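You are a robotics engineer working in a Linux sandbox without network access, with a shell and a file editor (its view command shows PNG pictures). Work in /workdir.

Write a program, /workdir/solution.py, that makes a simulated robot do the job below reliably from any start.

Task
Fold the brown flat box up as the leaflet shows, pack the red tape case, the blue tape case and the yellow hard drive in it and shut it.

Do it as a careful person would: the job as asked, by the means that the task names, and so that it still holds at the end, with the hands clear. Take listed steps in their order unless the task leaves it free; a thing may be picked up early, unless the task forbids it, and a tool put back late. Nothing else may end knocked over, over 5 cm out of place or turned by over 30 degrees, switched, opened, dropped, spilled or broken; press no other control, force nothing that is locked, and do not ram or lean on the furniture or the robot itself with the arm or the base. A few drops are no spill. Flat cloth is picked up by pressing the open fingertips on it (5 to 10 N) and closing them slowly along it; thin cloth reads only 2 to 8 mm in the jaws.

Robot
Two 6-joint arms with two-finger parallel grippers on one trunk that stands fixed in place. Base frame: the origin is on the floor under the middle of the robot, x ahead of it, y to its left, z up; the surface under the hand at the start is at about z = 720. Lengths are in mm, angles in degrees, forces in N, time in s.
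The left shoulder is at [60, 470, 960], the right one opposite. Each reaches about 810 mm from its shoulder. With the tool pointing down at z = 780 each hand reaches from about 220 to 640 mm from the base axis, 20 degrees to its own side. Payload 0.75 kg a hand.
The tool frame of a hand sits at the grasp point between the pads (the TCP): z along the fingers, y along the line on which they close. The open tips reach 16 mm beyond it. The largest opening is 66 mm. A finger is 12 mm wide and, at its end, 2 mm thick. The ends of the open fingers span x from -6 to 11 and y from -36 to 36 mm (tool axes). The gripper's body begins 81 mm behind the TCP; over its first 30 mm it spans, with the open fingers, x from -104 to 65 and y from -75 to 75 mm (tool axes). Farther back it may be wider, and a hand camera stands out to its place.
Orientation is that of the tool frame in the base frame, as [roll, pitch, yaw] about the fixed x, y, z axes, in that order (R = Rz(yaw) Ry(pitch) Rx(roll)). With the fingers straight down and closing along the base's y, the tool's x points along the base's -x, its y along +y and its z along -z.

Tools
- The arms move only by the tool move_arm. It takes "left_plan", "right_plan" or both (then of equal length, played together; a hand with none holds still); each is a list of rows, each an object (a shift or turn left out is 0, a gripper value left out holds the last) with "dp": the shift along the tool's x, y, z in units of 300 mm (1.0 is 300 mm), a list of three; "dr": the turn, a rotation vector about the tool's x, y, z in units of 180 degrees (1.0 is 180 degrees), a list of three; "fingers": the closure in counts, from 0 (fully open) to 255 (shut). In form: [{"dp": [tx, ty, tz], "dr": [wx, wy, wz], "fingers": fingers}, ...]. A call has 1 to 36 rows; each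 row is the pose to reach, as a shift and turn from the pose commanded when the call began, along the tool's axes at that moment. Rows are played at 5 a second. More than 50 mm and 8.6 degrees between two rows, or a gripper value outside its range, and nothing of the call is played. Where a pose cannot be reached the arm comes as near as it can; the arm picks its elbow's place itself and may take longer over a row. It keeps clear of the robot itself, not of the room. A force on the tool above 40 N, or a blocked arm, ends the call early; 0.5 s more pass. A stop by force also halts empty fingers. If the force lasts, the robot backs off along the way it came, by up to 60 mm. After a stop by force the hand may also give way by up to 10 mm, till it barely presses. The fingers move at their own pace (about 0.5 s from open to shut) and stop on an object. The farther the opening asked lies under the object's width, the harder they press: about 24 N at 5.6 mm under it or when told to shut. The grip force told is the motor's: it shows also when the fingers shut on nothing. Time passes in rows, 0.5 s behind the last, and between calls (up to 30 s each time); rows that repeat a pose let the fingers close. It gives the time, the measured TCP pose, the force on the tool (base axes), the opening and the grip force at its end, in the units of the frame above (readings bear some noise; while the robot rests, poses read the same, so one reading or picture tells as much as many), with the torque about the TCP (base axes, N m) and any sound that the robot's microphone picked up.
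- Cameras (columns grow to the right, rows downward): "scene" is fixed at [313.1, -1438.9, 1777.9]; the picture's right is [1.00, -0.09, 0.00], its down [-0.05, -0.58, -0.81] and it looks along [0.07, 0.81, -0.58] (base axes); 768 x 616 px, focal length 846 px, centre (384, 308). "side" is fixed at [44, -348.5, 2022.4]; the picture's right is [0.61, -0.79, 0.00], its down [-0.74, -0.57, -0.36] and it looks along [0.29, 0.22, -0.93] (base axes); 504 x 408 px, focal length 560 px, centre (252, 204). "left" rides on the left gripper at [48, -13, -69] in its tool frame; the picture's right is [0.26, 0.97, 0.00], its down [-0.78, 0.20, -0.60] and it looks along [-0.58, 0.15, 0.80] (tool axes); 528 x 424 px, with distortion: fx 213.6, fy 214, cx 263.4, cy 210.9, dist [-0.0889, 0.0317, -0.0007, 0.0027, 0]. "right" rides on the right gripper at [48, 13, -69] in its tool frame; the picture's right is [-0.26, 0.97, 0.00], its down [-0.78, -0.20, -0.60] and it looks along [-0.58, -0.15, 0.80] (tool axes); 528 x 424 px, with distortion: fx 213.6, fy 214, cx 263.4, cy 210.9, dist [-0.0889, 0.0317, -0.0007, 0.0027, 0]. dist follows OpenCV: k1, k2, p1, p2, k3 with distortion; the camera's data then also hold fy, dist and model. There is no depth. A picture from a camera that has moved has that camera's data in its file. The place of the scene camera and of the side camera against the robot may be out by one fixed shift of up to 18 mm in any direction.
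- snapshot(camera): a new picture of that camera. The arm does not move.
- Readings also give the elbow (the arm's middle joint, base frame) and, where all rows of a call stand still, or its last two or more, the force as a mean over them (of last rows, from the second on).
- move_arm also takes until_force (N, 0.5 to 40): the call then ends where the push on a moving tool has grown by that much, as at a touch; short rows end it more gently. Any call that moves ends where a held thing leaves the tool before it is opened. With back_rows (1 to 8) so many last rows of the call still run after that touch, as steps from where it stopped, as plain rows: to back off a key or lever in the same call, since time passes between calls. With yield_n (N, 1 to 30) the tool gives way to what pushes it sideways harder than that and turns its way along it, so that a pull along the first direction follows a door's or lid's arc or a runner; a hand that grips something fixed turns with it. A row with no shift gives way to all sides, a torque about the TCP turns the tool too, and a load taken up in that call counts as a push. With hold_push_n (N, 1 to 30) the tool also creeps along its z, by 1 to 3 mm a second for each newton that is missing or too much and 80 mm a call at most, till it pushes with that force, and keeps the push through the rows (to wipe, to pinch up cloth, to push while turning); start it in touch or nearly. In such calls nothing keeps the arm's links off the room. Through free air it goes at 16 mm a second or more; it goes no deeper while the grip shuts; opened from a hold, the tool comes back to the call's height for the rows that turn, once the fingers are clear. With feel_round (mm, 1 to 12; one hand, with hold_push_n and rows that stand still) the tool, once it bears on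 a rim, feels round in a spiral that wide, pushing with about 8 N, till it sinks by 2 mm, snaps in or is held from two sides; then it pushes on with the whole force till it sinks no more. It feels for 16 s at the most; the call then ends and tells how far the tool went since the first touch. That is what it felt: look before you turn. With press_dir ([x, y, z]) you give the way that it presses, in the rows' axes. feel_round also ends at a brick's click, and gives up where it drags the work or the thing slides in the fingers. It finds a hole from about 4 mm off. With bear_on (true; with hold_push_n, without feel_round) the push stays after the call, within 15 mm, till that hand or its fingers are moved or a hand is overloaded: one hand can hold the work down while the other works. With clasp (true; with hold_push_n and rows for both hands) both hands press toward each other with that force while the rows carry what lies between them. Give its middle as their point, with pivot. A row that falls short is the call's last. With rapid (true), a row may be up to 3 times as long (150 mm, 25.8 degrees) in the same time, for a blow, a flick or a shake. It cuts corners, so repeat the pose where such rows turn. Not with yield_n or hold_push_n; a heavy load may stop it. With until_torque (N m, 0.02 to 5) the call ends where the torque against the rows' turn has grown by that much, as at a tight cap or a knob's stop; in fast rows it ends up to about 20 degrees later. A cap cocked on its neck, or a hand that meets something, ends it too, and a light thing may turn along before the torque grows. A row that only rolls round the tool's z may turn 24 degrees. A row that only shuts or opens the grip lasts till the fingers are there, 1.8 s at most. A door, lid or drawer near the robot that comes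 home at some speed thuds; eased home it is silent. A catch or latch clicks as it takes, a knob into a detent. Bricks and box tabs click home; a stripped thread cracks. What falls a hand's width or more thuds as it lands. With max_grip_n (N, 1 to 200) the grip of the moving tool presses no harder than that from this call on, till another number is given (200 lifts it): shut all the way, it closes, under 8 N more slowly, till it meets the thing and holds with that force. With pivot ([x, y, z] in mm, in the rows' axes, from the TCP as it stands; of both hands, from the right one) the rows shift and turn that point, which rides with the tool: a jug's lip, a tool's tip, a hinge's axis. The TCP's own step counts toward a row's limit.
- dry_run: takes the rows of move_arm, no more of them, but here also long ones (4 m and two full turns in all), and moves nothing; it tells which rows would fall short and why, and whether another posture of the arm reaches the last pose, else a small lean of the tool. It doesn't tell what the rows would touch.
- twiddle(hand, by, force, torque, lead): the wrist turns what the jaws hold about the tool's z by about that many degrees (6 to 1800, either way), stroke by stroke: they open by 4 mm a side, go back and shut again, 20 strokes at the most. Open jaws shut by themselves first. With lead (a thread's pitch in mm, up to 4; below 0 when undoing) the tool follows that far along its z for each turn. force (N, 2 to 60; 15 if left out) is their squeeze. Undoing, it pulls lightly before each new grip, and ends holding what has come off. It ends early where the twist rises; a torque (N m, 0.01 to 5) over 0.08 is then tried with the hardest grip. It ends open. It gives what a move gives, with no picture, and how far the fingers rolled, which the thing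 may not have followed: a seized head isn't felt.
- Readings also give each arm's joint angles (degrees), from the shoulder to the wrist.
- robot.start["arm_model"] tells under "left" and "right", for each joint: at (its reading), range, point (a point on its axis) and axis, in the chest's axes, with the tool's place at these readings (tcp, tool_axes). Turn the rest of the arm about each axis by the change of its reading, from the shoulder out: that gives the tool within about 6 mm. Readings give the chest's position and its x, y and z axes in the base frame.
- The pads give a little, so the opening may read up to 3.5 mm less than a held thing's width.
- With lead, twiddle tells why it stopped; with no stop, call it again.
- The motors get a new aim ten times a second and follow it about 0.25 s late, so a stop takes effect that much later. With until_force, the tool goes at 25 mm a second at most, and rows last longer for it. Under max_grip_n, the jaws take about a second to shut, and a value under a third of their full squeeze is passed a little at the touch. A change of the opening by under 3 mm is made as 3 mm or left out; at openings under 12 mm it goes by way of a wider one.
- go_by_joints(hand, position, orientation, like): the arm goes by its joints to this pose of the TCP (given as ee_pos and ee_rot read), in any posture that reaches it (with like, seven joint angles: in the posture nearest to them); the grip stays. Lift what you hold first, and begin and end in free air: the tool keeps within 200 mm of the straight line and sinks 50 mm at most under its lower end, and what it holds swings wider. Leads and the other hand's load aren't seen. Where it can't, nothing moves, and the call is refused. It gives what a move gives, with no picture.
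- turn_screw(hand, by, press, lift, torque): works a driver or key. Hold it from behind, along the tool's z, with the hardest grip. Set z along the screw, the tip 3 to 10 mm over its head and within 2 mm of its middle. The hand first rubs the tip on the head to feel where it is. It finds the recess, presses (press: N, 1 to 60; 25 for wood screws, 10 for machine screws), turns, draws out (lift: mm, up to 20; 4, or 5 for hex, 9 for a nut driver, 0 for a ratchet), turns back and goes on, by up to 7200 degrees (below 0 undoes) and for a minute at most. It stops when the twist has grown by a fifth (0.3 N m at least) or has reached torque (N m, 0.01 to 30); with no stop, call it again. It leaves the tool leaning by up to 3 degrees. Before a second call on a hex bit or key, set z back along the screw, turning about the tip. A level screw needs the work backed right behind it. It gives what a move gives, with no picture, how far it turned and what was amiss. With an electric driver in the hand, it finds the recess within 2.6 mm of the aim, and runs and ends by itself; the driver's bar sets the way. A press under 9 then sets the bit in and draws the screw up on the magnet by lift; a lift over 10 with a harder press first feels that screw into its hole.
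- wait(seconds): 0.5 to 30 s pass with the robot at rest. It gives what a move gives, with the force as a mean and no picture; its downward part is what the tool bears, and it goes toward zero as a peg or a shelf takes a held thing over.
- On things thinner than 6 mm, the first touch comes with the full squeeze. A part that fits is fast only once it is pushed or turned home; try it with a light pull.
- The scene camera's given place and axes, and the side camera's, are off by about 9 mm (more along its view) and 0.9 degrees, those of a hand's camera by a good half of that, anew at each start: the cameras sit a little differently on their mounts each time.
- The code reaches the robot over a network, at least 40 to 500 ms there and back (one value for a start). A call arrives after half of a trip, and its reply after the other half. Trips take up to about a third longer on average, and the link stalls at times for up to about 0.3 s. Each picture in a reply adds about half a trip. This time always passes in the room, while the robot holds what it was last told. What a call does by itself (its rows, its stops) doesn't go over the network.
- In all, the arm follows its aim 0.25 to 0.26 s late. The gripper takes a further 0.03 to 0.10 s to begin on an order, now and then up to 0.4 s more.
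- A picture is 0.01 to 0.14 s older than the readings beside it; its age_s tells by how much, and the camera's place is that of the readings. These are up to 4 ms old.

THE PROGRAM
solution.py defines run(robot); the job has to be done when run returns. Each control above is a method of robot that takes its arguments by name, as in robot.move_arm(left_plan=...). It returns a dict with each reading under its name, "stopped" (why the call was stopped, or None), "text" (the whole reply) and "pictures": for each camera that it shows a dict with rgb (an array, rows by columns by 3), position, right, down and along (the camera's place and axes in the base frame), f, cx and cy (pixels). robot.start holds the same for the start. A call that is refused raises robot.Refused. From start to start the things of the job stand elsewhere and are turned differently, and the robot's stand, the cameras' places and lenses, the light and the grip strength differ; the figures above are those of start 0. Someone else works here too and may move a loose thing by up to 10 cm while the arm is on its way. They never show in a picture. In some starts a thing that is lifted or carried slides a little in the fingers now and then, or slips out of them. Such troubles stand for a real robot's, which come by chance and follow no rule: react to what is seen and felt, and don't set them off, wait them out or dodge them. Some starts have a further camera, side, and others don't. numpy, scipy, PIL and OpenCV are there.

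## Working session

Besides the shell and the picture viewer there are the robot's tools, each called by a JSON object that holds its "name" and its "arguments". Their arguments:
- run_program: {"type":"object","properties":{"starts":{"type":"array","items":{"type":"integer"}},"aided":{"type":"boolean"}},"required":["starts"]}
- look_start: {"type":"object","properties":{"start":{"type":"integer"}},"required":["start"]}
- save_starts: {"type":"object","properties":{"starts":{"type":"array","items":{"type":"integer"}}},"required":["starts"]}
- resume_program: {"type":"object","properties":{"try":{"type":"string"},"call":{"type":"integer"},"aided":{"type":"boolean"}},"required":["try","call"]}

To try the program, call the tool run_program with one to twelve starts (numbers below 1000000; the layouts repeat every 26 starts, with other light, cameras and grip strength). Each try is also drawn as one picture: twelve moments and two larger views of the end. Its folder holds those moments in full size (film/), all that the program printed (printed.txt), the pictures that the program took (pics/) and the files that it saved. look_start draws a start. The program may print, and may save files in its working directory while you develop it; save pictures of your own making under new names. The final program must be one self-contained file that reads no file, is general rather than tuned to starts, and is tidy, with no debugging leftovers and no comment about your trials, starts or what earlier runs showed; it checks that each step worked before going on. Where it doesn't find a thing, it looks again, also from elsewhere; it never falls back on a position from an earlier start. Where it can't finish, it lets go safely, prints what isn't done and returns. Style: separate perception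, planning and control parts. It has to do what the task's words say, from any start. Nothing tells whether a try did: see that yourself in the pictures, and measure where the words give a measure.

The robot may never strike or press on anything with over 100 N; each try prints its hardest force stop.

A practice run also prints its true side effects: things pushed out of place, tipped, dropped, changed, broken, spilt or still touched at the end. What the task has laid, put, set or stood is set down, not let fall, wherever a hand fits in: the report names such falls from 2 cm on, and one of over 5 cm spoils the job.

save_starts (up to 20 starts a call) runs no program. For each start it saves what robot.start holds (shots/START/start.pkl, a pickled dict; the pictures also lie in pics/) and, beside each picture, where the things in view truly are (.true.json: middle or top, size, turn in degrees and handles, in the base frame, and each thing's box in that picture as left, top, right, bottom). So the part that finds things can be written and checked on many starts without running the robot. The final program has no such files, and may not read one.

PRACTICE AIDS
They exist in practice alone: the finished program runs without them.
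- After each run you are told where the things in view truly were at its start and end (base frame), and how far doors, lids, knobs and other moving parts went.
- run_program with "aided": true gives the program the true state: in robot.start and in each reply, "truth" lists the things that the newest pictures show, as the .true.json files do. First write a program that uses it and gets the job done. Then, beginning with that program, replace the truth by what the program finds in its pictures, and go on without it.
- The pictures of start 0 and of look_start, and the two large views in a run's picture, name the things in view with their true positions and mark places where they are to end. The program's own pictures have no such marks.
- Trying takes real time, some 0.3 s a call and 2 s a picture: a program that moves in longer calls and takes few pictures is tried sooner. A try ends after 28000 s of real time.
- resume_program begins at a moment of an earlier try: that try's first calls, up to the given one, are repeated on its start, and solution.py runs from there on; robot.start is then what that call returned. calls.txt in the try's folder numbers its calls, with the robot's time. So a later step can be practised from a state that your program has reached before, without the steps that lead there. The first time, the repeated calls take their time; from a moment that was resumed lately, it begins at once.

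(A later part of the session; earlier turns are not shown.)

```bash
cd /workdir; cat src/85_pack.py
```

```text
class Packer(Worker):
    """Lays the three items side by side on the floor of the box."""

    def pack(self):
        *cases, drive = ITEM_SIZES
        self.until(self.hands.board_at_home, self.return_board, "draw the work board back", 4)
        for name, x in reversed(list(zip(cases, SLOTS))):
            self.until(lambda: self.lies_in_box(name) and self.corners(name)[:, 0].dot([x] * 4) > 140 * abs(x),
                       lambda: self.bring(name, x), f"pack the {name}", 6)
        self.until(lambda: self.lies_in_box(drive), lambda: self.bring_between(drive, cases), f"pack the {drive}", 6)
        for name in cases:
            self.hands.find_item(name)
            self.until(lambda: np.abs(self.corners(name)[:, 0]).max() < WING_ROOM,
                       lambda: self.draw_in(name), f"draw the {name} in", 4)

    def return_board(self):
        home = self.hands.board_home
        clear = room_beside(self.scene, home)
        if clear(place_of(self.scene.box), 0) is not None:
            self.hands.draw_board(home.pose[:3, 3])
        elif not self.hands.make_room(clear):
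            raise OutOfReach("the box cannot be got out of its way")

    def corners(self, name):
        """The corners of an item's underside, in the box's frame."""
        length, width, _ = ITEM_SIZES[name]
        corners = grid((-0.5, 0.5), (-0.5, 0.5), [0]) * [length, width, 0]
        return apply(inv(self.scene.box) @ self.scene.items[name], corners)

    def lies_in_box(self, name):
        corners = self.corners(name)
        lengthwise = np.ptp(corners[:, 0]) < ITEM_SIZES[name][1] + 22
        return lengthwise and (np.abs(corners - [0, PACKED_Y, CARD]) < [95, 66, 5]).all()

    def lane(self, cases):
        """The middle and the width of the free strip between the tape cases."""
        high, low = self.corners(cases[0])[:, 0].min(), self.corners(cases[1])[:, 0].max()
        return (high + low) / 2, high - low

    def bring_between(self, name, cases):
        if self.lane(cases)[1] < SPREAD + 9 and name not in self.scene.packed:
            self.spread()
        self.bring(name, self.lane(cases)[0])

    def spread(self):
        plan = self.hands.prepare(Step(list(spread_plans())))
        self.hands.land(plan.side, self.hands.on_box(plan.keys)[-1]._replace(gap=0.0))
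        for gap in (28, 40, SPREAD):
            self.rig.grip(plan.side, gap, rows=2)
        self.hands.rise(plan.side, 38)
        for name in list(self.scene.packed):
            self.hands.find_item(name)

    def bring(self, name, x):
        hands, rig, scene = self.hands, self.rig, self.scene
        goal = lying([x, PACKED_Y, 90], CARD)
        try:
            plan = hands.prepare(Step(lambda there: list(carry_plans(there, name, goal)), item=name))
        except OutOfReach:
            return self.draw_nearer(name)
        side, (grip, turn), start = plan.side, plan.style, scene.items[name]
        turn += wrap(place_of(scene.box @ goal)[2] - place_of(start)[2] - turn, 180)
        way = carrying_way(start, scene.box @ goal, turn)
        goal = inv(scene.box) @ way[-1]
        hands.land(side, Key(way[0] @ grip, OPEN))
        rig.grip(side, 0, rows=4)
        try:
            self.carry(side, name, [T @ grip for T in way[1:-1]])
            self.eyes.check_box(self.eyes.views_of(scene.box[:3, 3]))
            self.set_down(side, name, scene.box @ goal, grip)
        except Mishap as mishap:
            print(f"carrying the {name}: {mishap}")
            if self.holds(side, name):
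                self.carry(side, name, [raised(rig.arms[side].pose, max(TABLE + 68 - rig.arms[side].pose[2, 3], 0))])
                self.set_down(side, name, start, grip)
            hands.come_free()
        hands.find_item(name)

    def holds(self, side, name):
        return abs(self.rig.arms[side].gap - ITEM_SIZES[name][1] + 1.5) < 5

    def carry(self, side, name, poses, step=14):
        if self.holds(side, name):
            self.rig.follow(side, [Key(T, 0.0) for T in poses], step=step, fingers=False, carrying=True)
        if not self.holds(side, name):
            raise Mishap("it is not in the hand")

    def set_down(self, side, name, place, grip):
        key = Key(place @ grip, 0.0)
        self.carry(side, name, [key.above(TABLE + 59 - place[2, 3]).pose, key.above(22).pose], step=12)
        self.rig.settle(side, 1.5)
        self.rig.follow(side, [key.above(6), key.pressing(2)], step=6, fingers=False, carrying=True)
        self.scene.set_item(name, place)
        self.rig.grip(side, ITEM_SIZES[name][1] + 5)
        self.hands.rise(side, height=HOVER + 10)

    def draw_nearer(self, name):
        shift = nearer_place(self.scene, name)
        if shift is None:
            raise OutOfReach(f"the {name} cannot be drawn nearer")
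        self.drag(name, shift)

    def draw_in(self, name):
        outermost = max(self.corners(name)[:, 0], key=abs)
        self.drag(name, self.scene.box[:3, 0] * (np.sign(outermost) * (WING_ROOM - 7) - outermost))

    def drag(self, name, shift):
        self.hands.drag(name, shift, item_sticks(name), DRAG)
        self.scene.items[name] = pose(shift) @ self.scene.items[name]
        self.hands.find_item(name)
```

```bash
cd /workdir; cat src/45_eyes.py; sed -n 1,346p src/42_shapes.py | grep -n "class \|def " 
```

```text
# ======================================================================================================
# Perception: calibration, and keeping the scene up to date
# ======================================================================================================

def camera_pose(picture):
    u, _, vt = np.linalg.svd(np.array([picture["right"], picture["down"], picture["along"]], float).T)
    return pose(picture["position"], u @ vt)


class Calibration:
    """The joints' offsets and the cameras' mounts, fitted to pictures of the flat blank together with its place."""

    def __init__(self, start):
        self.mounts = {name: (inv(read_pose(start, name)) if name in SIDES else np.eye(4)) @ camera_pose(picture)
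                       for name, picture in start["pictures"].items()}
        self.rows = {key: row for row, key in enumerate([*self.mounts, *(side + " joints" for side in SIDES)])}
        mounted = [np.repeat([3.5, 0.35] if name in SIDES else [12, 0.7], 3) for name in self.mounts]
        self.spread = np.array(mounted + [[1.5] * 6] * 2)
        self.errors, self.sightings = np.zeros(self.spread.shape), []

    def offset(self, side):
        return self.errors[self.rows[side + " joints"]]

    def count(self, camera):
        return sum(name == camera for name, *_ in self.sightings)

    def camera(self, name, joints):
        mount = self.mounts[name] @ shift_of(self.errors[self.rows[name]])
        return tool_pose(name, joints[name] + self.offset(name)) @ mount if name in SIDES else mount

    def add(self, name, joints, seen, information):
        """Takes in a camera's pose in the blank's frame, as fitted to one picture."""
        play = np.repeat([0.5, 0.1] if name in SIDES else [0.3, 0.02], 3)
        covariance = np.linalg.inv(information + 1e-6 * np.eye(6)) + np.diag(play ** 2)
        self.sightings.append((name, joints, seen, np.linalg.cholesky(np.linalg.inv(covariance)).T))

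    def solve(self, box):
        """Gives the pose of the blank, from a guess."""
        def misfits(x):
            self.errors = x[3:].reshape(-1, 6)
            misses = [weight @ numbers_of(inv(lying(x[:3]) @ seen) @ self.camera(name, joints))
                      for name, joints, seen, weight in self.sightings]
            return np.concatenate([(self.errors / self.spread).ravel(), *misses])

        x = least_squares(misfits, np.concatenate([place_of(box), self.errors.ravel()]), loss="soft_l1", f_scale=2.0).x
        self.errors = x[3:].reshape(-1, 6)
        return lying(x[:3])


class Shot(NamedTuple):
    """A picture, with the read joint angles and openings of both arms."""
    name: str
    picture: dict
    joints: dict
    gaps: dict


class Eyes:
    """Takes pictures and writes what they show into the scene."""

    def __init__(self, rig, scene, start):
        self.rig, self.scene, self.calibration = rig, scene, Calibration(start)
        self.survey = [self.shot(name, picture) for name, picture in start["pictures"].items()]
        self.fixed = [name for name in start["pictures"] if name not in SIDES]
        self.greys = {name: [] for name in start["pictures"]}
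        self.last_angles, self.box_lost = dict(scene.angles), False
        for shot in self.survey:
            self.learn_grey(shot)

    def shot(self, name, picture=None):
        picture, arms = picture or self.rig.picture(name), self.rig.arms
        return Shot(name, picture, {side: arms[side].q for side in SIDES}, {side: arms[side].gap for side in SIDES})

    def view(self, shot):
        grey = np.median(self.greys[shot.name] or [np.zeros(2)], 0)
        view = View(shot.name, shot.picture, self.calibration.camera(shot.name, shot.joints), grey)
        solids = [block.corners for block in (STAND, self.scene.bystanders.get("leaflet", STAND))]
        for side in SIDES:
            arm = arm_solids(side, shot.joints[side] + self.calibration.offset(side), shot.gaps[side])
            solids += arm[:2] if side == shot.name else arm
        view.hide(solids, 9 if shot.name in SIDES else 4)
        return view

    def views_of(self, point):
        """New views from the fixed cameras, and from the hands' cameras that face a point."""
        def faces(side):
            local = apply(inv(self.calibration.camera(side, {side: self.rig.arms[side].q})), point)
            return np.linalg.norm(local) < min(1.9 * local[2], 480) and local[1] < 0.5 * local[2]

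        cameras = [*filter(faces, SIDES), *filter(self.calibration.count, self.fixed)]
        return [self.view(self.shot(name)) for name in cameras]

    # ---- the first look round

    def begin_survey(self):
        """Forgets the pictures so far, and starts again from new ones."""
        self.survey, self.calibration.sightings = [self.shot(name) for name in self.calibration.mounts], []

    def survey_views(self, hidden=()):
        """The views of the look round, without some panels. They come one at a time, as they fill much memory."""
        for view in map(self.view, self.survey):
            if hidden:
                view.hide([block.corners for block in self.scene.panel_blocks(hidden)], 4)
            yield view

    def learn_grey(self, shot):
        """Notes the tint that a camera gives the table, which is the least warm of the large things on it."""
        view = self.view(shot)
        pixels = view.project(grid(range(230, 700, 10), range(-500, 350, 10), [TABLE]))
        pixels = pixels[view.sample(view.known * view.lit, pixels) > 0.95].astype(int)
        if len(pixels) > 200:
            tints = view.tint[pixels[:, 1], pixels[:, 0]] + np.median(self.greys[shot.name] or [np.zeros(2)], 0)
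            coolest = tints[np.argsort(tints.sum(1))][len(tints) // 20:len(tints) * 2 // 5]
            self.greys[shot.name].append(np.median(coolest, 0))

    def find_blank(self):
        """Searches the whole table for the flat blank and for the leaflet. Tells whether the blank is there."""
        views, shape, x = [self.view(shot) for shot in self.survey], BoxShape(), BoxShape.numbers(Scene())
        x[:3] = 450, -100, 180
        self.scene.box = lying(search(shape.probes(x, views, 14), x[:3], (220, 400, 180), (15, 15, 7.5), play=2)[0])
        self.find_leaflet()
        seen = [self.calibrate(shot) for shot in self.survey]
        self.find_leaflet()
        return any(seen)

    def find_leaflet(self):
        self.scene.bystanders.pop("leaflet", None)
        if leaflet := find_leaflet(self.survey_views, place_of(self.scene.box)):
            self.scene.bystanders["leaflet"] = leaflet

    def sight_blank(self, shot):
        """The pose of a picture's camera in the blank's frame, and the fit that gave it."""
        view, shape = self.view(shot), BoxShape()
        spans = (54, 54, 8) if shot.name in SIDES else (135, 135, 8)
        x, _ = find_box(shape, [view], BoxShape.numbers(self.scene), spans)
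        view.slack = np.repeat([30, 5] if shot.name in SIDES else [20, 1], 3)
        found = fit(shape, [view], x, np.full(len(x), 1e-3), (16, 10, 6, 3, 2))
        return inv(lying(x[:3])) @ found.cameras[0], found

    def calibrate(self, shot):
        """Improves the calibration by a picture of the flat blank. Tells whether the picture showed it."""
        seen, found = self.sight_blank(shot)
        if found.found < max(50, 0.55 * found.sought):
            return False
        self.calibration.add(shot.name, shot.joints, seen, found.information[-6:, -6:])
        self.scene.box = self.calibration.solve(self.scene.box)
        for side, arm in self.rig.arms.items():
            arm.offset = self.calibration.offset(side)
        self.learn_grey(shot)
        return True

    def calibrate_by(self, *cameras):
        for name in cameras:
            self.survey.append(self.shot(name))
            self.calibrate(self.survey[-1])

    def calibrated(self):
        return all(self.calibration.count(side) >= 4 for side in SIDES)

    def blank_stayed(self):
        """Whether the blank lies in the same place in all pictures from each fixed camera."""
        for name in self.fixed:
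            views, x = [self.view(shot) for shot in self.survey if shot.name == name], BoxShape.numbers(self.scene)
            finds = [find_box(BoxShape(), [view], x, (110, 110, 24)) for view in views]
            places = [numbers[:3] for numbers, score in finds if score > 25]
            if places and np.ptp(places, axis=0).max() > 7:
                return False
        return True

    def map_table(self):
        """Places the leaflet, the items and the other things from all the pictures of the look round."""
        self.survey = [shot for shot in self.survey if self.calibration.count(shot.name)]
        self.find_leaflet()
        colourful = lambda view: sum((colour * view.known).sum() ** 0.5 for colour in view.colours.values())
        views = heapq.nlargest(5, (view for view in self.survey_views() if view.name in SIDES), key=colourful)
        views += map(self.view, {shot.name: shot for shot in self.survey if shot.name in self.fixed}.values())
        for name in ITEM_SIZES:
            self.place_item(name, views)
        self.scene.edge = find_edge(self.survey_views(PANELS))
        self.scene.bystanders.update(find_bystanders(self.survey_views(PANELS), self.scene))

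    # ---- the box

    def check_box(self, views):
        """Measures the box's place. Tells whether the views show it folded as it was."""
        found = locate_box(views, BoxShape.numbers(self.scene), NAMES)
        if found:
            self.scene.move_box(lying(found.x[:3]))
        return bool(found)

    def study_box(self, views, touched, wide=False):
        """Measures the box's place and its creases. Tells whether the views leave no doubt about those touched."""
        scene, x = self.scene, BoxShape.numbers(self.scene)
        scene.worked |= {name for name in CREASES for other in touched
                         if other in (name, PANELS[name].parent) or name == PANELS[other].parent}
        if wide:
            x, _ = find_box(BoxShape(), views, x, (216, 216, 100))
        steady = [name for name in NAMES if name not in carried_by(*touched)]
        found = locate_box(views, x, steady) or locate_box(views, x, NAMES) or wide and locate_box(views, x, BODY)
        self.box_lost = not found
        if not found:
            return False
        guesses = [np.array([*found.x[:3], *angles.values()]) for angles in self.likely_angles(touched)]
        loose = (scene.worked - scene.fast).union(touched)
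        x, lead = read_creases(seen_by(views, found), guesses, touched, loose)
        spread = np.array([3, 3, 1] + [6 if name in loose else 0.1 for name in CREASES])
        found = fit(BoxShape(), views, x, spread, (4, 2, 2))
        scene.move_box(lying(found.x[:3]))
        scene.angles.update(zip(CREASES, found.x[3:]))
        self.last_angles = dict(scene.angles)
        return lead > 3

    def likely_angles(self, touched):
        """How the creases may rest after some were worked on: as expected, as before, or in between."""
        expected = self.scene.angles
        if touched == FRONT:
            return [expected] + [{**expected, **dict(zip(FRONT, rest))} for rest in FRONT_RESTS]
        return [{name: angle + (self.last_angles[name] - angle) * share for name, angle in expected.items()}
                for share in ((0, 0.5, 1) if len(touched) > 1 else (0,))]

    # ---- the items

    def place_item(self, name, views):
        """Finds an item near where it was, or else anywhere on the table. Tells whether the views show it."""
        if name in self.scene.packed:
            self.check_box(views)
        scene, shape = self.scene, ItemShape(name, BoxShape.poses(BoxShape.numbers(self.scene)))
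        last = [place_of(scene.items[name])] if name in scene.items else []
        for middle, spans in [(place[:2], (40, 40)) for place in last] + [((470, -40), (280, 500))]:
            found = shape.find(views, last, middle, spans)
            support = CARD if scene.within_box(found.x) else BOARD * (found.x[3] > TABLE + 4)
            found = shape.levelled(views, found, TABLE + support)
            if shape.shown(views, found):
                turned = any(abs(wrap(found.x[2] - place[2])) > 90 for place in last)
                scene.set_item(name, shape.poses(found.x)[0] @ pose(R=rz(180 * turned)))
                return True
        return False
9:def _chart():
19:def panel_at(points):
24:def along_outline(outline, pitch):
31:def _panel_rims():
42:def _face_points():
55:def on_panels(poses, panels, points):
59:def behind_card(poses, eye, points, farthest=0.999):
68:class BoxShape:
71:    def __init__(self, trusted=NAMES):
76:    def numbers(scene):
80:    def poses(x):
83:    def edges(self, poses, view):
97:    def strength(view, pixels, normals, rims, offsets):
103:    def agreement(self, x, views):
123:    def probes(self, x, views, margin):
140:def find_box(shape, views, x, spans):
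148:def seen_by(views, found):
156:def locate_box(views, x, trusted):
170:def scan_crease(views, x, name, span, doubt):
175:    def possible(angle):
189:def read_creases(views, guesses, touched, loose):
207:def plate_probes(view, outline, lay, margin, face, beside):
215:def rectangle(length, width):
219:class ItemShape:
222:    def __init__(self, name, panels):
228:    def poses(x):
231:    def look(self, view):
245:    def edges(self, poses, view):
253:    def strength(self, view, pixels, normals, rims, offsets):
257:    def probes(self, views, margin):
265:    def find(self, views, guesses, middle, spans):
267:        def best_from(places):
280:    def levelled(self, views, found, support):
286:    def shown(self, views, found):
296:def find_leaflet(make_views, near):
298:    def probes(margin):
310:def find_edge(views):
322:def find_bystanders(views, scene):
```

```bash
cd /workdir; cat src/42_shapes.py
```

```text
# ======================================================================================================
# Perception: how the box and the other things look
# ======================================================================================================

NAMES = list(PANELS)
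CHART_CORNER = np.array([-160, -190])


def _chart():
    """For each square millimetre of the flat blank, the index of its panel, or -1."""
    cells = grid(range(320), range(510), [0])[:, :2] + CHART_CORNER + 0.5
    layers = [np.where(inside(PANELS[name].outline, cells), index, -1) for index, name in enumerate(NAMES)]
    return np.max(layers, 0).reshape(320, 510)


CHART = _chart()


def panel_at(points):
    cells = np.clip(points[..., :2] - CHART_CORNER, 0, np.array(CHART.shape) - 1).astype(int)
    return CHART[cells[..., 0], cells[..., 1]]


def along_outline(outline, pitch):
    """Points along a polygon, and its direction there."""
    legs = [(a, b, int(np.linalg.norm(b - a) / pitch)) for a, b in zip(outline, np.roll(outline, -1, 0))]
    pairs = [[a + (b - a) * (i + 0.5) / n, unit(b - a)] for a, b, n in legs for i in range(n)]
    return np.array(pairs).transpose(1, 0, 2)


def _panel_rims():
    """Points round every panel: its index, the place, the direction, and the panel whose crease it lies on or 0."""
    rims = []
    for index, name in enumerate(NAMES):
        for point, way in zip(*along_outline(PANELS[name].outline, 6)):
            other = panel_at(point + 1.3 * way[::-1] * [1, -1])
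            crease = other if PANELS[NAMES[other]].parent == name else index * (PANELS[name].parent == NAMES[other])
            rims.append((index, [*point, 0], [*way, 0], crease * (other >= 0)))
    return [np.array(column) for column in zip(*rims)]


def _face_points():
    """Points all over the blank, each well within its panel."""
    points = grid(np.arange(-137, 138, 9.8), np.arange(-161, 295, 9.8), [CARD / 2])
    near = grid((-2.5, 2.5), (-2.5, 2.5), [0])
    return np.array([point for point in points if len(set(panel_at(point + near))) == 1 and panel_at(point) >= 0])


RIM_PANEL, RIM_POINTS, RIM_WAYS, RIM_CREASE = _panel_rims()
RIM_OUT = np.cross(RIM_WAYS, UP)
FACE_POINTS = _face_points()
FACE_PANEL = panel_at(FACE_POINTS)


def on_panels(poses, panels, points):
    return np.einsum("nij,nj->ni", poses[panels, :3, :3], points) + poses[panels, :3, 3]


def behind_card(poses, eye, points, farthest=0.999):
    """For each point, whether the line of sight to it passes through a panel."""
    eyes = np.einsum("pji,pj->pi", poses[:, :3, :3], eye - poses[:, :3, 3])[:, None]
    rays = (points - eye) @ poses[:, :3, :3]
    share = (CARD / 2 - eyes[..., 2]) / np.where(rays[..., 2] == 0, 1e-9, rays[..., 2])
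    hits = panel_at(eyes + share[..., None] * rays) == np.arange(len(poses))[:, None]
    return (hits & (share > 0) & (share < farthest)).any(0)


class BoxShape:
    """The box in pictures. Its numbers are its place and the angles of its creases."""

    def __init__(self, trusted=NAMES):
        hinged = np.array([PANELS[name].parent in ("", *trusted) for name in NAMES])
        self.trusted = np.isin(RIM_PANEL, [NAMES.index(name) for name in trusted]) & hinged[RIM_CREASE]

    @staticmethod
    def numbers(scene):
        return np.array([*place_of(scene.box), *(scene.angles[name] for name in CREASES)])

    @staticmethod
    def poses(x):
        return lying(x[:3]) @ np.array(list(panel_poses(dict(zip(CREASES, x[3:]))).values()))

    def edges(self, poses, view):
        """The edges of the faces that are turned to the camera. A crease shows as an edge once it is bent."""
        eye, parents = view.camera[:3, 3], [NAMES.index(PANELS[name].parent or name) for name in NAMES]
        bends = np.degrees(np.arccos(np.clip((poses[:, :3, 2] * poses[parents, :3, 2]).sum(1), -1, 1)))[RIM_CREASE]
        upper = (((eye - poses[:, :3, 3]) * poses[:, :3, 2]).sum(1) > CARD / 2)[RIM_PANEL, None]
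        near = RIM_POINTS + UP * CARD * upper - RIM_OUT * np.minimum(bends, 90)[:, None] / 60 * np.where(upper, 1, -0.5)
        beyond = near - UP * CARD * np.where(upper, 1, -1) * (RIM_CREASE == 0)[:, None]
        chosen = np.flatnonzero(self.trusted & ((RIM_CREASE == 0) | (bends > np.where(upper[:, 0], 55, 25))))
        points = on_panels(poses, RIM_PANEL[chosen], (near - RIM_OUT)[chosen])
        shown = view.sample(view.plain, view.project(points)) > 0.9
        chosen = chosen[shown][~behind_card(poses, eye, points[shown])]
        return Edges(RIM_PANEL[chosen], np.stack([near, near + RIM_WAYS * np.where(upper, 3, -3), beyond], 1)[chosen])

    @staticmethod
    def strength(view, pixels, normals, rims, offsets):
        """The rim of corrugated card is dark: the light falls at its inner side, and may rise at its outer one."""
        fall, inner = view.slopes(view.light, pixels, normals, offsets)
        drop, outer = view.slopes(view.light, pixels + rims[:, None] * normals, normals, offsets)
        return (np.maximum(fall, 0) + np.maximum(-drop, 0)) / ((inner + outer).mean(1, keepdims=True) / 2 + 35) / 0.135

    def agreement(self, x, views):
        """How strongly the views speak for the trusted panels being as x has them."""
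        poses, total = self.poses(x), 0.0
        chosen = np.isin(FACE_PANEL, RIM_PANEL[self.trusted])
        faces, fronts = on_panels(poses, FACE_PANEL[chosen], FACE_POINTS[chosen]), poses[FACE_PANEL[chosen], :3, 2]
        for view in views:
            edges = self.edges(poses, view)
            pixels, normals, lengths, rims = edges.drawn(view, poses)
            offsets = steps_round(0, 1.0 if view.name in SIDES else 0.5, 0.5)
            strength = ramp(self.strength(view, pixels, normals, rims, offsets).max(1), 0.2, 1)
            _, cell, sharing = np.unique((pixels // 3) @ [1, 4096], return_inverse=True, return_counts=True)
            cut = (edges.places[:, 0] != edges.places[:, 2]).any(1)
            total += (strength - np.where(cut, 0.4, 0.25)) @ (np.minimum(lengths / 2, 1) / sharing[cell])
            sights, pixels = view.camera[:3, 3] - faces, view.project(faces)
            facing = (sights * fronts).sum(1) / np.linalg.norm(sights, axis=1)
            bright = (np.sign(facing) * fronts[:, 2] > 0.6) & ~behind_card(poses, view.camera[:3, 3], faces)
            unlike = np.where(bright, view.sample(view.dull, pixels), view.sample(view.bare, pixels))
            total -= 0.8 * unlike @ np.abs(facing)
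        return total

    def probes(self, x, views, margin):
        """Points on the card have to look like card, and those beside its outline must not."""
        poses, home, probes = self.poses(x), inv(lying(x[:3])), []
        rim = np.flatnonzero(self.trusted)[::3]
        inner, outer = (on_panels(poses, RIM_PANEL[rim], (RIM_POINTS + UP * CARD / 2 + RIM_OUT * out)[rim])
                        for out in (-margin, margin))
        for view in views:
            within, beside = (behind_card(poses, view.camera[:3, 3], points, np.inf) for points in (inner, outer))
            probes += [Probe(view, apply(home, inner[within & ~beside]), view.card * view.plain - view.bare),
                       Probe(view, apply(home, inner[within & beside][::3]), -2 * view.bare),
                       Probe(view, apply(home, outer[~beside]), -view.card * view.plain)]
        return probes


BODY = ["floor", "left side", "right side", "back"]     # these panels stay as they are when a flap springs back


def find_box(shape, views, x, spans):
    """The numbers of the box after a search for its place, within some spans of where x has it, and their score."""
    place, _ = search(shape.probes(x, views, 9), x[:3], spans, (9, 9, 4))
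    x = np.concatenate([place, x[3:]])
    place, total = search(shape.probes(x, views, 3.5), place, (9, 9, 5), (3, 3, 1.25))
    return np.concatenate([place, x[3:]]), total


def seen_by(views, found):
    """The views with their cameras where a fit has put them."""
    views = [copy.copy(view) for view in views]
    for view, camera in zip(views, found.cameras):
        view.camera = camera
    return views


def locate_box(views, x, trusted):
    """The fit of the trusted panels to the views, near where x has the box or else farther off; or None."""
    shape, spread = BoxShape(trusted), np.array([20, 20, 5] + [2] * len(CREASES))
    for spans in (None, (27, 27, 8), (135, 135, 40)):
        start = find_box(shape, views, x, spans)[0] if spans else x
        found = fit(shape, views, start, spread, (8, 4, 2))
        if found.found > max(40, 0.44 * found.sought) and (spans or np.abs(found.x - x)[:3].max() < 4):
            return found
    return None


SCAN_STEPS = {"back": 1.4, "lid": 1.6, "front": 2.5}    # long panels need finer steps than 4 degrees


def scan_crease(views, x, name, span, doubt):
    """The angle of a crease at which the views agree best with the box, and its lead over any other peak.

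    It lies within a span of the angle in x, and leaving that by more than the doubt has a cost.
    """
    def possible(angle):
        within = (-64 if name in EARS else -6) < angle < (112 if name == "inner" else 104)
        return within and (name not in FRONT or can_rest({**dict(zip(CREASES, x[3:])), name: angle}))

    shape, index = BoxShape(CREASES), 3 + CREASES.index(name)
    angles = steps_round(x[index], span, SCAN_STEPS.get(name, 4.0))
    angles = np.array([angle for angle in angles if possible(angle) or angle == x[index]])
    scores = np.array([shape.agreement(np.where(np.arange(len(x)) == index, angle, x), views) for angle in angles])
    scores = np.convolve(np.pad(scores, 1, "edge"), [0.2, 0.6, 0.2], "valid")
    scores -= np.log1p(((angles - x[index]) / doubt) ** 2)
    best = scores.argmax()
    return angles[best], scores[best] - scores[np.abs(angles - angles[best]) > 18].max(initial=-99)


def read_creases(views, guesses, touched, loose):
    """The numbers that suit the views best, from some guesses, and the least lead among the touched creases."""
    moved, readings = [name for name in carried_by(*touched) if name in touched or name in EARS], []
    for x in np.array(guesses):
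        leads = {}
        for name in moved * min(len(moved), 2):
            span, doubt = 180 if name in touched and name not in leads else 34, 25 if name in touched else 8
            x[3 + CREASES.index(name)], leads[name] = scan_crease(views, x, name, span, doubt)
        score = BoxShape(CREASES).agreement(x, views) - 2 * len(readings)
        readings.append((score, min(map(leads.get, touched), default=99), x))
    _, lead, x = max(readings, key=lambda reading: reading[0])
    for name in CREASES:
        if name in loose and name not in moved:
            span = (12 if name in SCAN_STEPS else 24) if touched else 180
            x[3 + CREASES.index(name)], _ = scan_crease(views, x, name, span, 2)
    return x, lead


def plate_probes(view, outline, lay, margin, face, beside):
    """Probes for a flat face: points within its outline and points beside it, laid in place by a pose."""
    points, ways = (np.pad(part, ((0, 0), (0, 1))) for part in along_outline(outline, outline.max() / 5))
    out = np.cross(ways, UP) * margin
    return [Probe(view, apply(lay, np.vstack([points - out, points[::2] * 0.5])), face * view.known),
            Probe(view, apply(lay, points + out), beside * view.known)]


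def rectangle(length, width):
    return np.array([[1, -1], [1, 1], [-1, 1], [-1, -1]]) * [length / 2, width / 2]


class ItemShape:
    """An item in pictures. Its numbers are its place, the height of its underside, and two tilts."""

    def __init__(self, name, panels):
        self.colour, self.size, self.panels = name.split()[0], np.array(ITEM_SIZES[name]), panels
        self.top = grid(np.linspace(-0.45, 0.45, 9), np.linspace(-0.45, 0.45, 7), [1]) * self.size
        self.looks = {}

    @staticmethod
    def poses(x):
        return (lying(x[:3], x[3]) @ pose(R=ry(x[4]) @ rx(x[5])))[None]

    def look(self, view):
        """Two maps of the item's top, which is not as dark as its sides: its colour with all that this encloses, and
        that together with any white, which may be its label."""
        if (key := id(view.tint)) not in self.looks:
            colour, light = view.colours[self.colour], view.channels[2 * (self.colour == "blue")]
            level = np.percentile(light[colour > 0.8], 60) if (colour > 0.8).sum() > 30 else 100
            bright = ramp(light / level, 0.3, 0.9)
            outlines = cv2.findContours((colour > 0.5).astype("u1"), cv2.RETR_EXTERNAL, cv2.CHAIN_APPROX_SIMPLE)[0]
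            enclosed = cv2.erode(cv2.drawContours(np.zeros_like(colour), outlines, -1, 1, cv2.FILLED), np.ones((3, 3)))
            holes = enclosed * cv2.dilate(enclosed * (colour < 0.5), np.ones((5, 5)))
            whole = cv2.morphologyEx(np.minimum(colour + view.white, 1), cv2.MORPH_CLOSE, np.ones((5, 5)))
            self.looks[key] = [np.maximum(part * bright, holes) for part in (colour, whole)]
        return self.looks[key]

    def edges(self, poses, view):
        points, ways = (np.pad(part, ((0, 0), (0, 1))) for part in along_outline(rectangle(*self.size[:2]), 4))
        points = points + UP * self.size[2]
        there = apply(poses[0], points)
        hidden = behind_card(self.panels, view.camera[:3, 3], there)
        chosen = (view.sample(view.known, view.project(there)) > 0.9) & ~hidden
        return Edges(np.zeros(chosen.sum(), int), np.stack([points, points + 3 * ways, points], 1)[chosen])

    def strength(self, view, pixels, normals, rims, offsets):
        coloured, whole = (view.slopes(part, pixels, normals, offsets)[0] for part in self.look(view))
        return np.maximum(0.7 * coloured, whole) / 0.45

    def probes(self, views, margin):
        probes = []
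        for view in views:
            colour, (coloured, whole) = view.colours[self.colour], self.look(view)
            face = np.max([colour, coloured, 0.3 * view.white], 0) - 0.6 * view.lit * (1 - whole)
            probes += plate_probes(view, rectangle(*self.size[:2]), pose(UP * 22), margin, face, -colour)
        return probes

    def find(self, views, guesses, middle, spans):
        """The best fit from some guessed places and from a search round a middle."""
        def best_from(places):
            spread = np.array([10, 10, 8, 8, 3, 3])
            fits = [fit(self, views, np.array([*place, TABLE + 7, 0, 0]), spread, (9, 5, 3, 2)) for place in places]
            return max(fits, key=lambda found: found.merit)

        rough = [search(self.probes(views, 7), [*middle, yaw], (*spans, 40), (10, 10, 20))[0] for yaw in (0, 90)]
        fine = [search(self.probes(views, 3), place, (12, 12, 20), (3, 3, 4))[0] for place in rough]
        found = best_from(guesses + fine)
        if found.found < 0.85 * found.sought:
            steps = [(0, 0, 0)] + [(*heading(found.x[2] + turn) * 15, 0) for turn in range(0, 360, 90)]
            found = best_from(found.x[:3] + np.array(steps))
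        return found

    def levelled(self, views, found, support):
        """The fit of an item that lies level on a support at this height, unless the views speak against that."""
        spread = np.array([10, 10, 8, 0.3, 0.2, 0.2])
        level = fit(self, views, np.array([*found.x[:3], support, 0, 0]), spread, (9, 5, 3, 2))
        return level if level.merit > found.merit - 0.25 * found.sought else found

    def shown(self, views, found):
        top = apply(self.poses(found.x)[0], self.top)
        colour = max(view.sample(view.colours[self.colour], view.project(top)).mean() for view in views)
        return found.found > max(25, 0.55 * found.sought) and colour > 0.15


LEAFLET = (420.0, 297.0)
LEAFLET_LAY = pose(R=rx(60)) @ pose([0, LEAFLET[1] / 2, 0])     # it leans back from its lower edge, toward +y


def find_leaflet(make_views, near):
    """The block of the bright leaflet that stands on the table; None if no view shows it."""
    def probes(margin):
        for view in make_views():
            bright = view.light * (1 - 0.5 * view.card) / 255 - 0.3
            yield from plate_probes(view, rectangle(*LEAFLET), LEAFLET_LAY, margin, bright, -np.maximum(bright, 0))

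    place, _ = search(probes(25), [near[0] + 150, near[1], -90], (260, 400, 100), (20, 20, 10))
    place, _ = search(probes(10), place, (24, 24, 10), (6, 6, 2))
    place, total = search(probes(4), place, (6, 6, 2), (2, 2, 0.7))
    half = np.array([LEAFLET[0] / 2 + 4, LEAFLET[1] / 2 + 4, 20])
    return Block(lying(place) @ LEAFLET_LAY @ pose([0, 0, 3 - half[2]]), half) if total > 4 else None


def find_edge(views):
    """The x of the table's near edge: the last straight step in colour that the views agree on."""
    xs, ys, steps = np.arange(180.0, 300, 3), np.arange(-540, 260, 8), []
    for view in views:
        pixels = view.project(grid(xs, ys, [TABLE]).reshape(len(xs), len(ys), 3))
        shades = np.log([view.sample(channel, pixels) + 8 for channel in view.channels])
        shades[:, view.sample(view.known, pixels) < 0.99] = np.nan
        steps.append(np.abs(shades[:, 4:] - shades[:, :-4]).max(0))
    rows = [row[np.isfinite(row)] for row in np.hstack(steps)]
    return max([Scene.edge] + [x - 6 for x, row in zip(xs[2:], rows) if len(row) > 25 and np.median(row) > 0.16])


def find_bystanders(views, scene):
    """Whatever lies on the grey table, as the views show it in the main: the board under the items, and the rest.

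    A streak that runs close along the blank is the blank's own edge.
    """
    xs, ys = np.arange(scene.edge + 10, 820, Clutter.PITCH), np.arange(-760, 560, Clutter.PITCH)
    cells, votes, voters = grid(xs, ys, [TABLE + 6]).reshape(len(xs), len(ys), 3), 0.0, 1e-9
    for view in views:
        marked = np.maximum(ramp(np.linalg.norm(view.tint, axis=2), 0.17, 0.27) * view.lit, view.white)
        pixels, local = view.project(cells), apply(inv(view.camera), cells)
        sharpness = np.minimum(view.focal * (view.camera[2, 3] - TABLE) / (local ** 2).sum(2), 0.6)
        weight = view.sample(view.known, pixels) * sharpness ** 2
        votes, voters = votes + weight * cv2.dilate(view.sample(marked, pixels), np.ones((3, 3))), voters + weight
    taken = cv2.morphologyEx((votes > 0.45 * np.maximum(voters, 0.03)).astype("u1"), cv2.MORPH_CLOSE, np.ones((5, 5)))
    filled, found = np.zeros_like(taken), {}
    for outline in map(cv2.convexHull, cv2.findContours(taken, cv2.RETR_EXTERNAL, cv2.CHAIN_APPROX_SIMPLE)[0]):
        corners = cells[outline[:, 0, 1], outline[:, 0, 0]]
        middle, size, yaw = cv2.minAreaRect(corners[:, :2].astype("f4"))
        reach = np.min([block.distance(corners) for block in scene.panel_blocks(PANELS)], 0).max()
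        if 3e4 < np.prod(size) < 5.5e4 and any(inside(corners[:, :2], T[:2, 3]) for T in scene.items.values()):
            found["board"] = Block(lying([*middle, yaw], TABLE + BOARD / 2), np.array([*size, BOARD]) / 2)
        elif cv2.contourArea(outline) > 12 and reach > 22:
            cv2.fillConvexPoly(filled, outline, 1)
    without, within = (cv2.distanceTransform(part, cv2.DIST_L2, 5) * Clutter.PITCH for part in (1 - filled, filled))
    return {**found, "clutter": Clutter(cells[0, 0, :2], without - within)}
```

```bash
cd /workdir; cat dev/data.py; cat dev/stub.py; grep -n "def find_item" -A32 src/70_hands.py; grep -n "def carry_plans" -B45 -A25 src/55_choice.py src/50_motions.py | cut -d- -f3- | cut -c1-130
```

```text
from pv import *
import glob,multiprocessing as mp,os
def records(run):
    H=pickle.load(open(f'/workdir/runs/{run}/s0.pkl','rb'));E=H.eyes;E.__class__=Eyes;E.survey=[];R=[]
    for f in sorted(glob.glob(f'/workdir/runs/{run}/*_shots.pkl')): R+=pickle.load(open(f,'rb'))
    R.sort(key=lambda r:r['call']);return E,R
def shots_of(r,drop=()): return [s._replace(picture={**s.picture,'rgb':cv2.imdecode(s.picture['rgb'],1)}) for s in r['shots'] if s.name not in drop]
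def truth_x(r): return np.array([*place_of(r['box']),*(r['angles'].get(n,0) for n in CREASES)])
def draw(shot,view,x,col=(0,255,255),im=None,z=1,shape=None):
    if im is None: im=cv2.resize(rgb_of(shot,view),None,fx=z,fy=z)
    shape=shape or BoxShape();P=shape.poses(x);dots(im,shape.edges(P,view).drawn(view,P)[0],col,z);return im
RUNS=['057_start5']+['058_start%d'%n for n in (0,1,9,13,14,22)]+['059_start%d'%n for n in (1,5,6,7)]
COL={'left':(255,60,60),'right':(255,0,255),'scene':(60,120,255),'side':(0,200,0),'sum':(255,255,255)}
def curve(A,curves,mark,title,size=(220,130),span=None):
    im=np.zeros((size[1],size[0],3),'u1');X=lambda a:(np.asarray(a)-A[0])/(A[-1]-A[0])*(size[0]-8)+4
    cs={k:c-np.median(c) for k,c in curves.items()};hi=max(c.max() for c in cs.values())+1e-6;lo=max(min(c.min() for c in cs.values()),-hi*.6)
    cv2.line(im,(int(X(mark)),0),(int(X(mark)),size[1]),(120,120,0))
    for k,c in cs.items(): cv2.polylines(im,[np.c_[X(A),np.clip(size[1]-4-(c-lo)/(hi-lo)*(size[1]-22),0,size[1]-1)].astype('i4')],False,COL[k],1,cv2.LINE_AA)
    cv2.putText(im,'%s %.0f'%(title,hi),(3,12),0,.4,(255,255,0));im[:,-1]=60;im[-1]=60;return im
import sys
sys.path.insert(0,'/workdir/dev')
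from harness import *
@guard
def run(robot):
    hands=setup(robot);hands.rig.verbose=70;hands.rig.other=True
    chain_of(hands)
133:    def find_item(self, name):
134-        """Measures where an item lies; if it is not where it was, looks all over the table."""
135-        scene = self.scene
136-        last = [apply(inv(scene.box), scene.items[name][:3, 3])] if name in scene.items else []
137-        for target in last + [[0, y, 0] for y in (-300, -100, 150)]:
138-            if self.look_round(np.array(target), (), lambda views: self.eyes.place_item(name, views)):
139-                return
140-        raise Stuck(f"the {name} is not to be seen")
141-
142-    def with_travel(self, plans):
143-        """The same plans, dearer by the way that each hand has to go."""
144-        def way(plan):
145-            distance, angle = apart(self.arms[plan.side].pose, self.scene.box @ plan.keys[0].pose)
146-            return min(distance / 150 + angle / 30, 3.0)
147-        return [plan._replace(cost=plan.cost + way(plan)) for plan in plans]
148-
149-    def pick(self, step, needed=0.0):
150-        """Picks the plans of a step, keeping the present hold if it will do. None if there are none."""
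151-        step = step._replace(work=self.with_travel(step.plans(self.scene)))
152-        keeping = any(plan is self.hold for plan in step.hold)
153-        return (keeping and Chooser(step._replace(hold=[self.hold]), self.scene).pick(self.scene, 3)
154-                or Chooser(step, self.scene).pick(self.scene, needed))
155-
156-    def prepare(self, step, *later):
157-        """Makes room for a step, and if it can for later ones too; sets the holding hand and brings the working
158-        one over its work. Gives that hand's plan."""
159-        moves, looks = 0, 0
160-        while moves < 5 and looks < 5:
161-            pick = self.pick(step, SCANT)
162-            cramped = not pick or pick.room < (2 if moves == 0 else 0 if moves < 3 else SCANT)
163-            if cramped and self.rearrange(step, later, last_resort=not pick):
164-                moves += 1
165-                continue


def on_shut_lid(jaws):
    return jaws.inner_at((-26, WALL + CARD / 2), -30, 0)


def stop_plans(tuck):
    """A shut hand that bears on the front wall's top, so that the box can neither tip nor slide. It can also tuck
    the flap in and press the lid home."""
    for jaws, cost in jaw_styles("front", (0,), FRONT_LEANS[:5]):
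        key = jaws.inner_at((-2, WALL + CARD / 2), TUCK_TILT, 0)
        tucking = [on_tuck(jaws, AJAR, tuck - 30, 16), on_tuck(jaws, TUCKED, TUCK_IN), on_shut_lid(jaws)]
        yield Plan("left", [key.above(HOVER), backed_off(key, 70), *tucking, key], cost, jaws)


def lid_press_plans():
    for R, cost in stick_styles((0, 20, 35)):
        key = stick_on([0, -48, WALL + CARD / 2], R)
        yield from (Plan(side, [key.above(HOVER + 25), key], cost) for side in SIDES)


# ---- packing: the tape cases go in with room for the fingers, and are pushed apart for the drive

SLOTS = (50.0, -50.0)       # where the tape cases are set down, along the box's x
PACKED_Y = 3.0
SPREAD = 48.0
WING_ROOM = 89.0            # beyond this an item is in the way of a wing of the lid
DRAG, BOARD_DRAG = 7.0, 20.0        # the forces on an item and on the work board when they are drawn along


def item_grips():
    """The ways to take an item across its width, in its own frame, each with its cost."""
    for lean, spin in itertools.product((0, 14, -14, 26, -26, 36, -36), (0, 180)):
        yield tips_at([0, 0, 8], ry(lean) @ DOWN @ rz(spin)), abs(lean) / 8


def carrying_way(start, goal, turn):
    """The poses of an item from where it lies to where it is to lie. It goes no higher than it must."""
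    a, b = np.array([*start[:3, 3], place_of(start)[2]]), np.array([*goal[:3, 3], place_of(start)[2] + turn])
    near = max(1 - 150 / np.linalg.norm(b[:2] - a[:2]), 0)
    stops = [(0, 0, a[2]), (0, 0, a[2] + 26), (near / 2, 0.4, TABLE + 46), (near, 0.8, TABLE + 60), (1, 1, TABLE + 60),
             (1, 1, b[2])]
    return [lying([*(a + (b - a) * t)[:2], a[3] + turn * u], z) for t, u, z in stops]


src/50_motions.py:431:def carry_plans(scene, name, goal):
    """Plans in the box's frame that take an item to a goal, which it may reach either way round."""
    start = inv(scene.box) @ scene.items[name]
    least = wrap(place_of(goal)[2] - place_of(start)[2], 180)
    for (grip, cost), turn in itertools.product(item_grips(), (least, least - 180 * np.sign(least))):
        way = [inv(scene.box) @ T @ grip for T in carrying_way(scene.items[name], scene.box @ goal, turn)]
        keys = [Key(raised(way[0], HOVER), OPEN), *(Key(T, 60.0) for T in way), Key(raised(way[-1], HOVER + 10), 60.0)]
        yield from (Plan(side, keys, cost + abs(turn) / 60, (grip, turn), ("lid", "tuck")) for side in SIDES)


def spread_plans():
    for grip, cost in item_grips():
        key = Key(lying([0, PACKED_Y, 90], CARD) @ grip, SPREAD)
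        yield from (Plan(side, [key.above(HOVER + 10), key], cost, None, ("lid", "tuck")) for side in SIDES)


def item_sticks(name):
    """The ways to set a stick on an item, in its own frame, each with its cost."""
    return [(stick_on(UP * ITEM_SIZES[name][2], R), cost) for R, cost in stick_styles((0, 22, 32, 40))]


def board_grips():
    """The ways to set open fingertips on the work board astride an item, in its frame, each with its cost."""
    return [(Key(raised(grip, 6 * abs(grip[2, 0]) - 8), OPEN), cost) for grip, cost in item_grips()]
```

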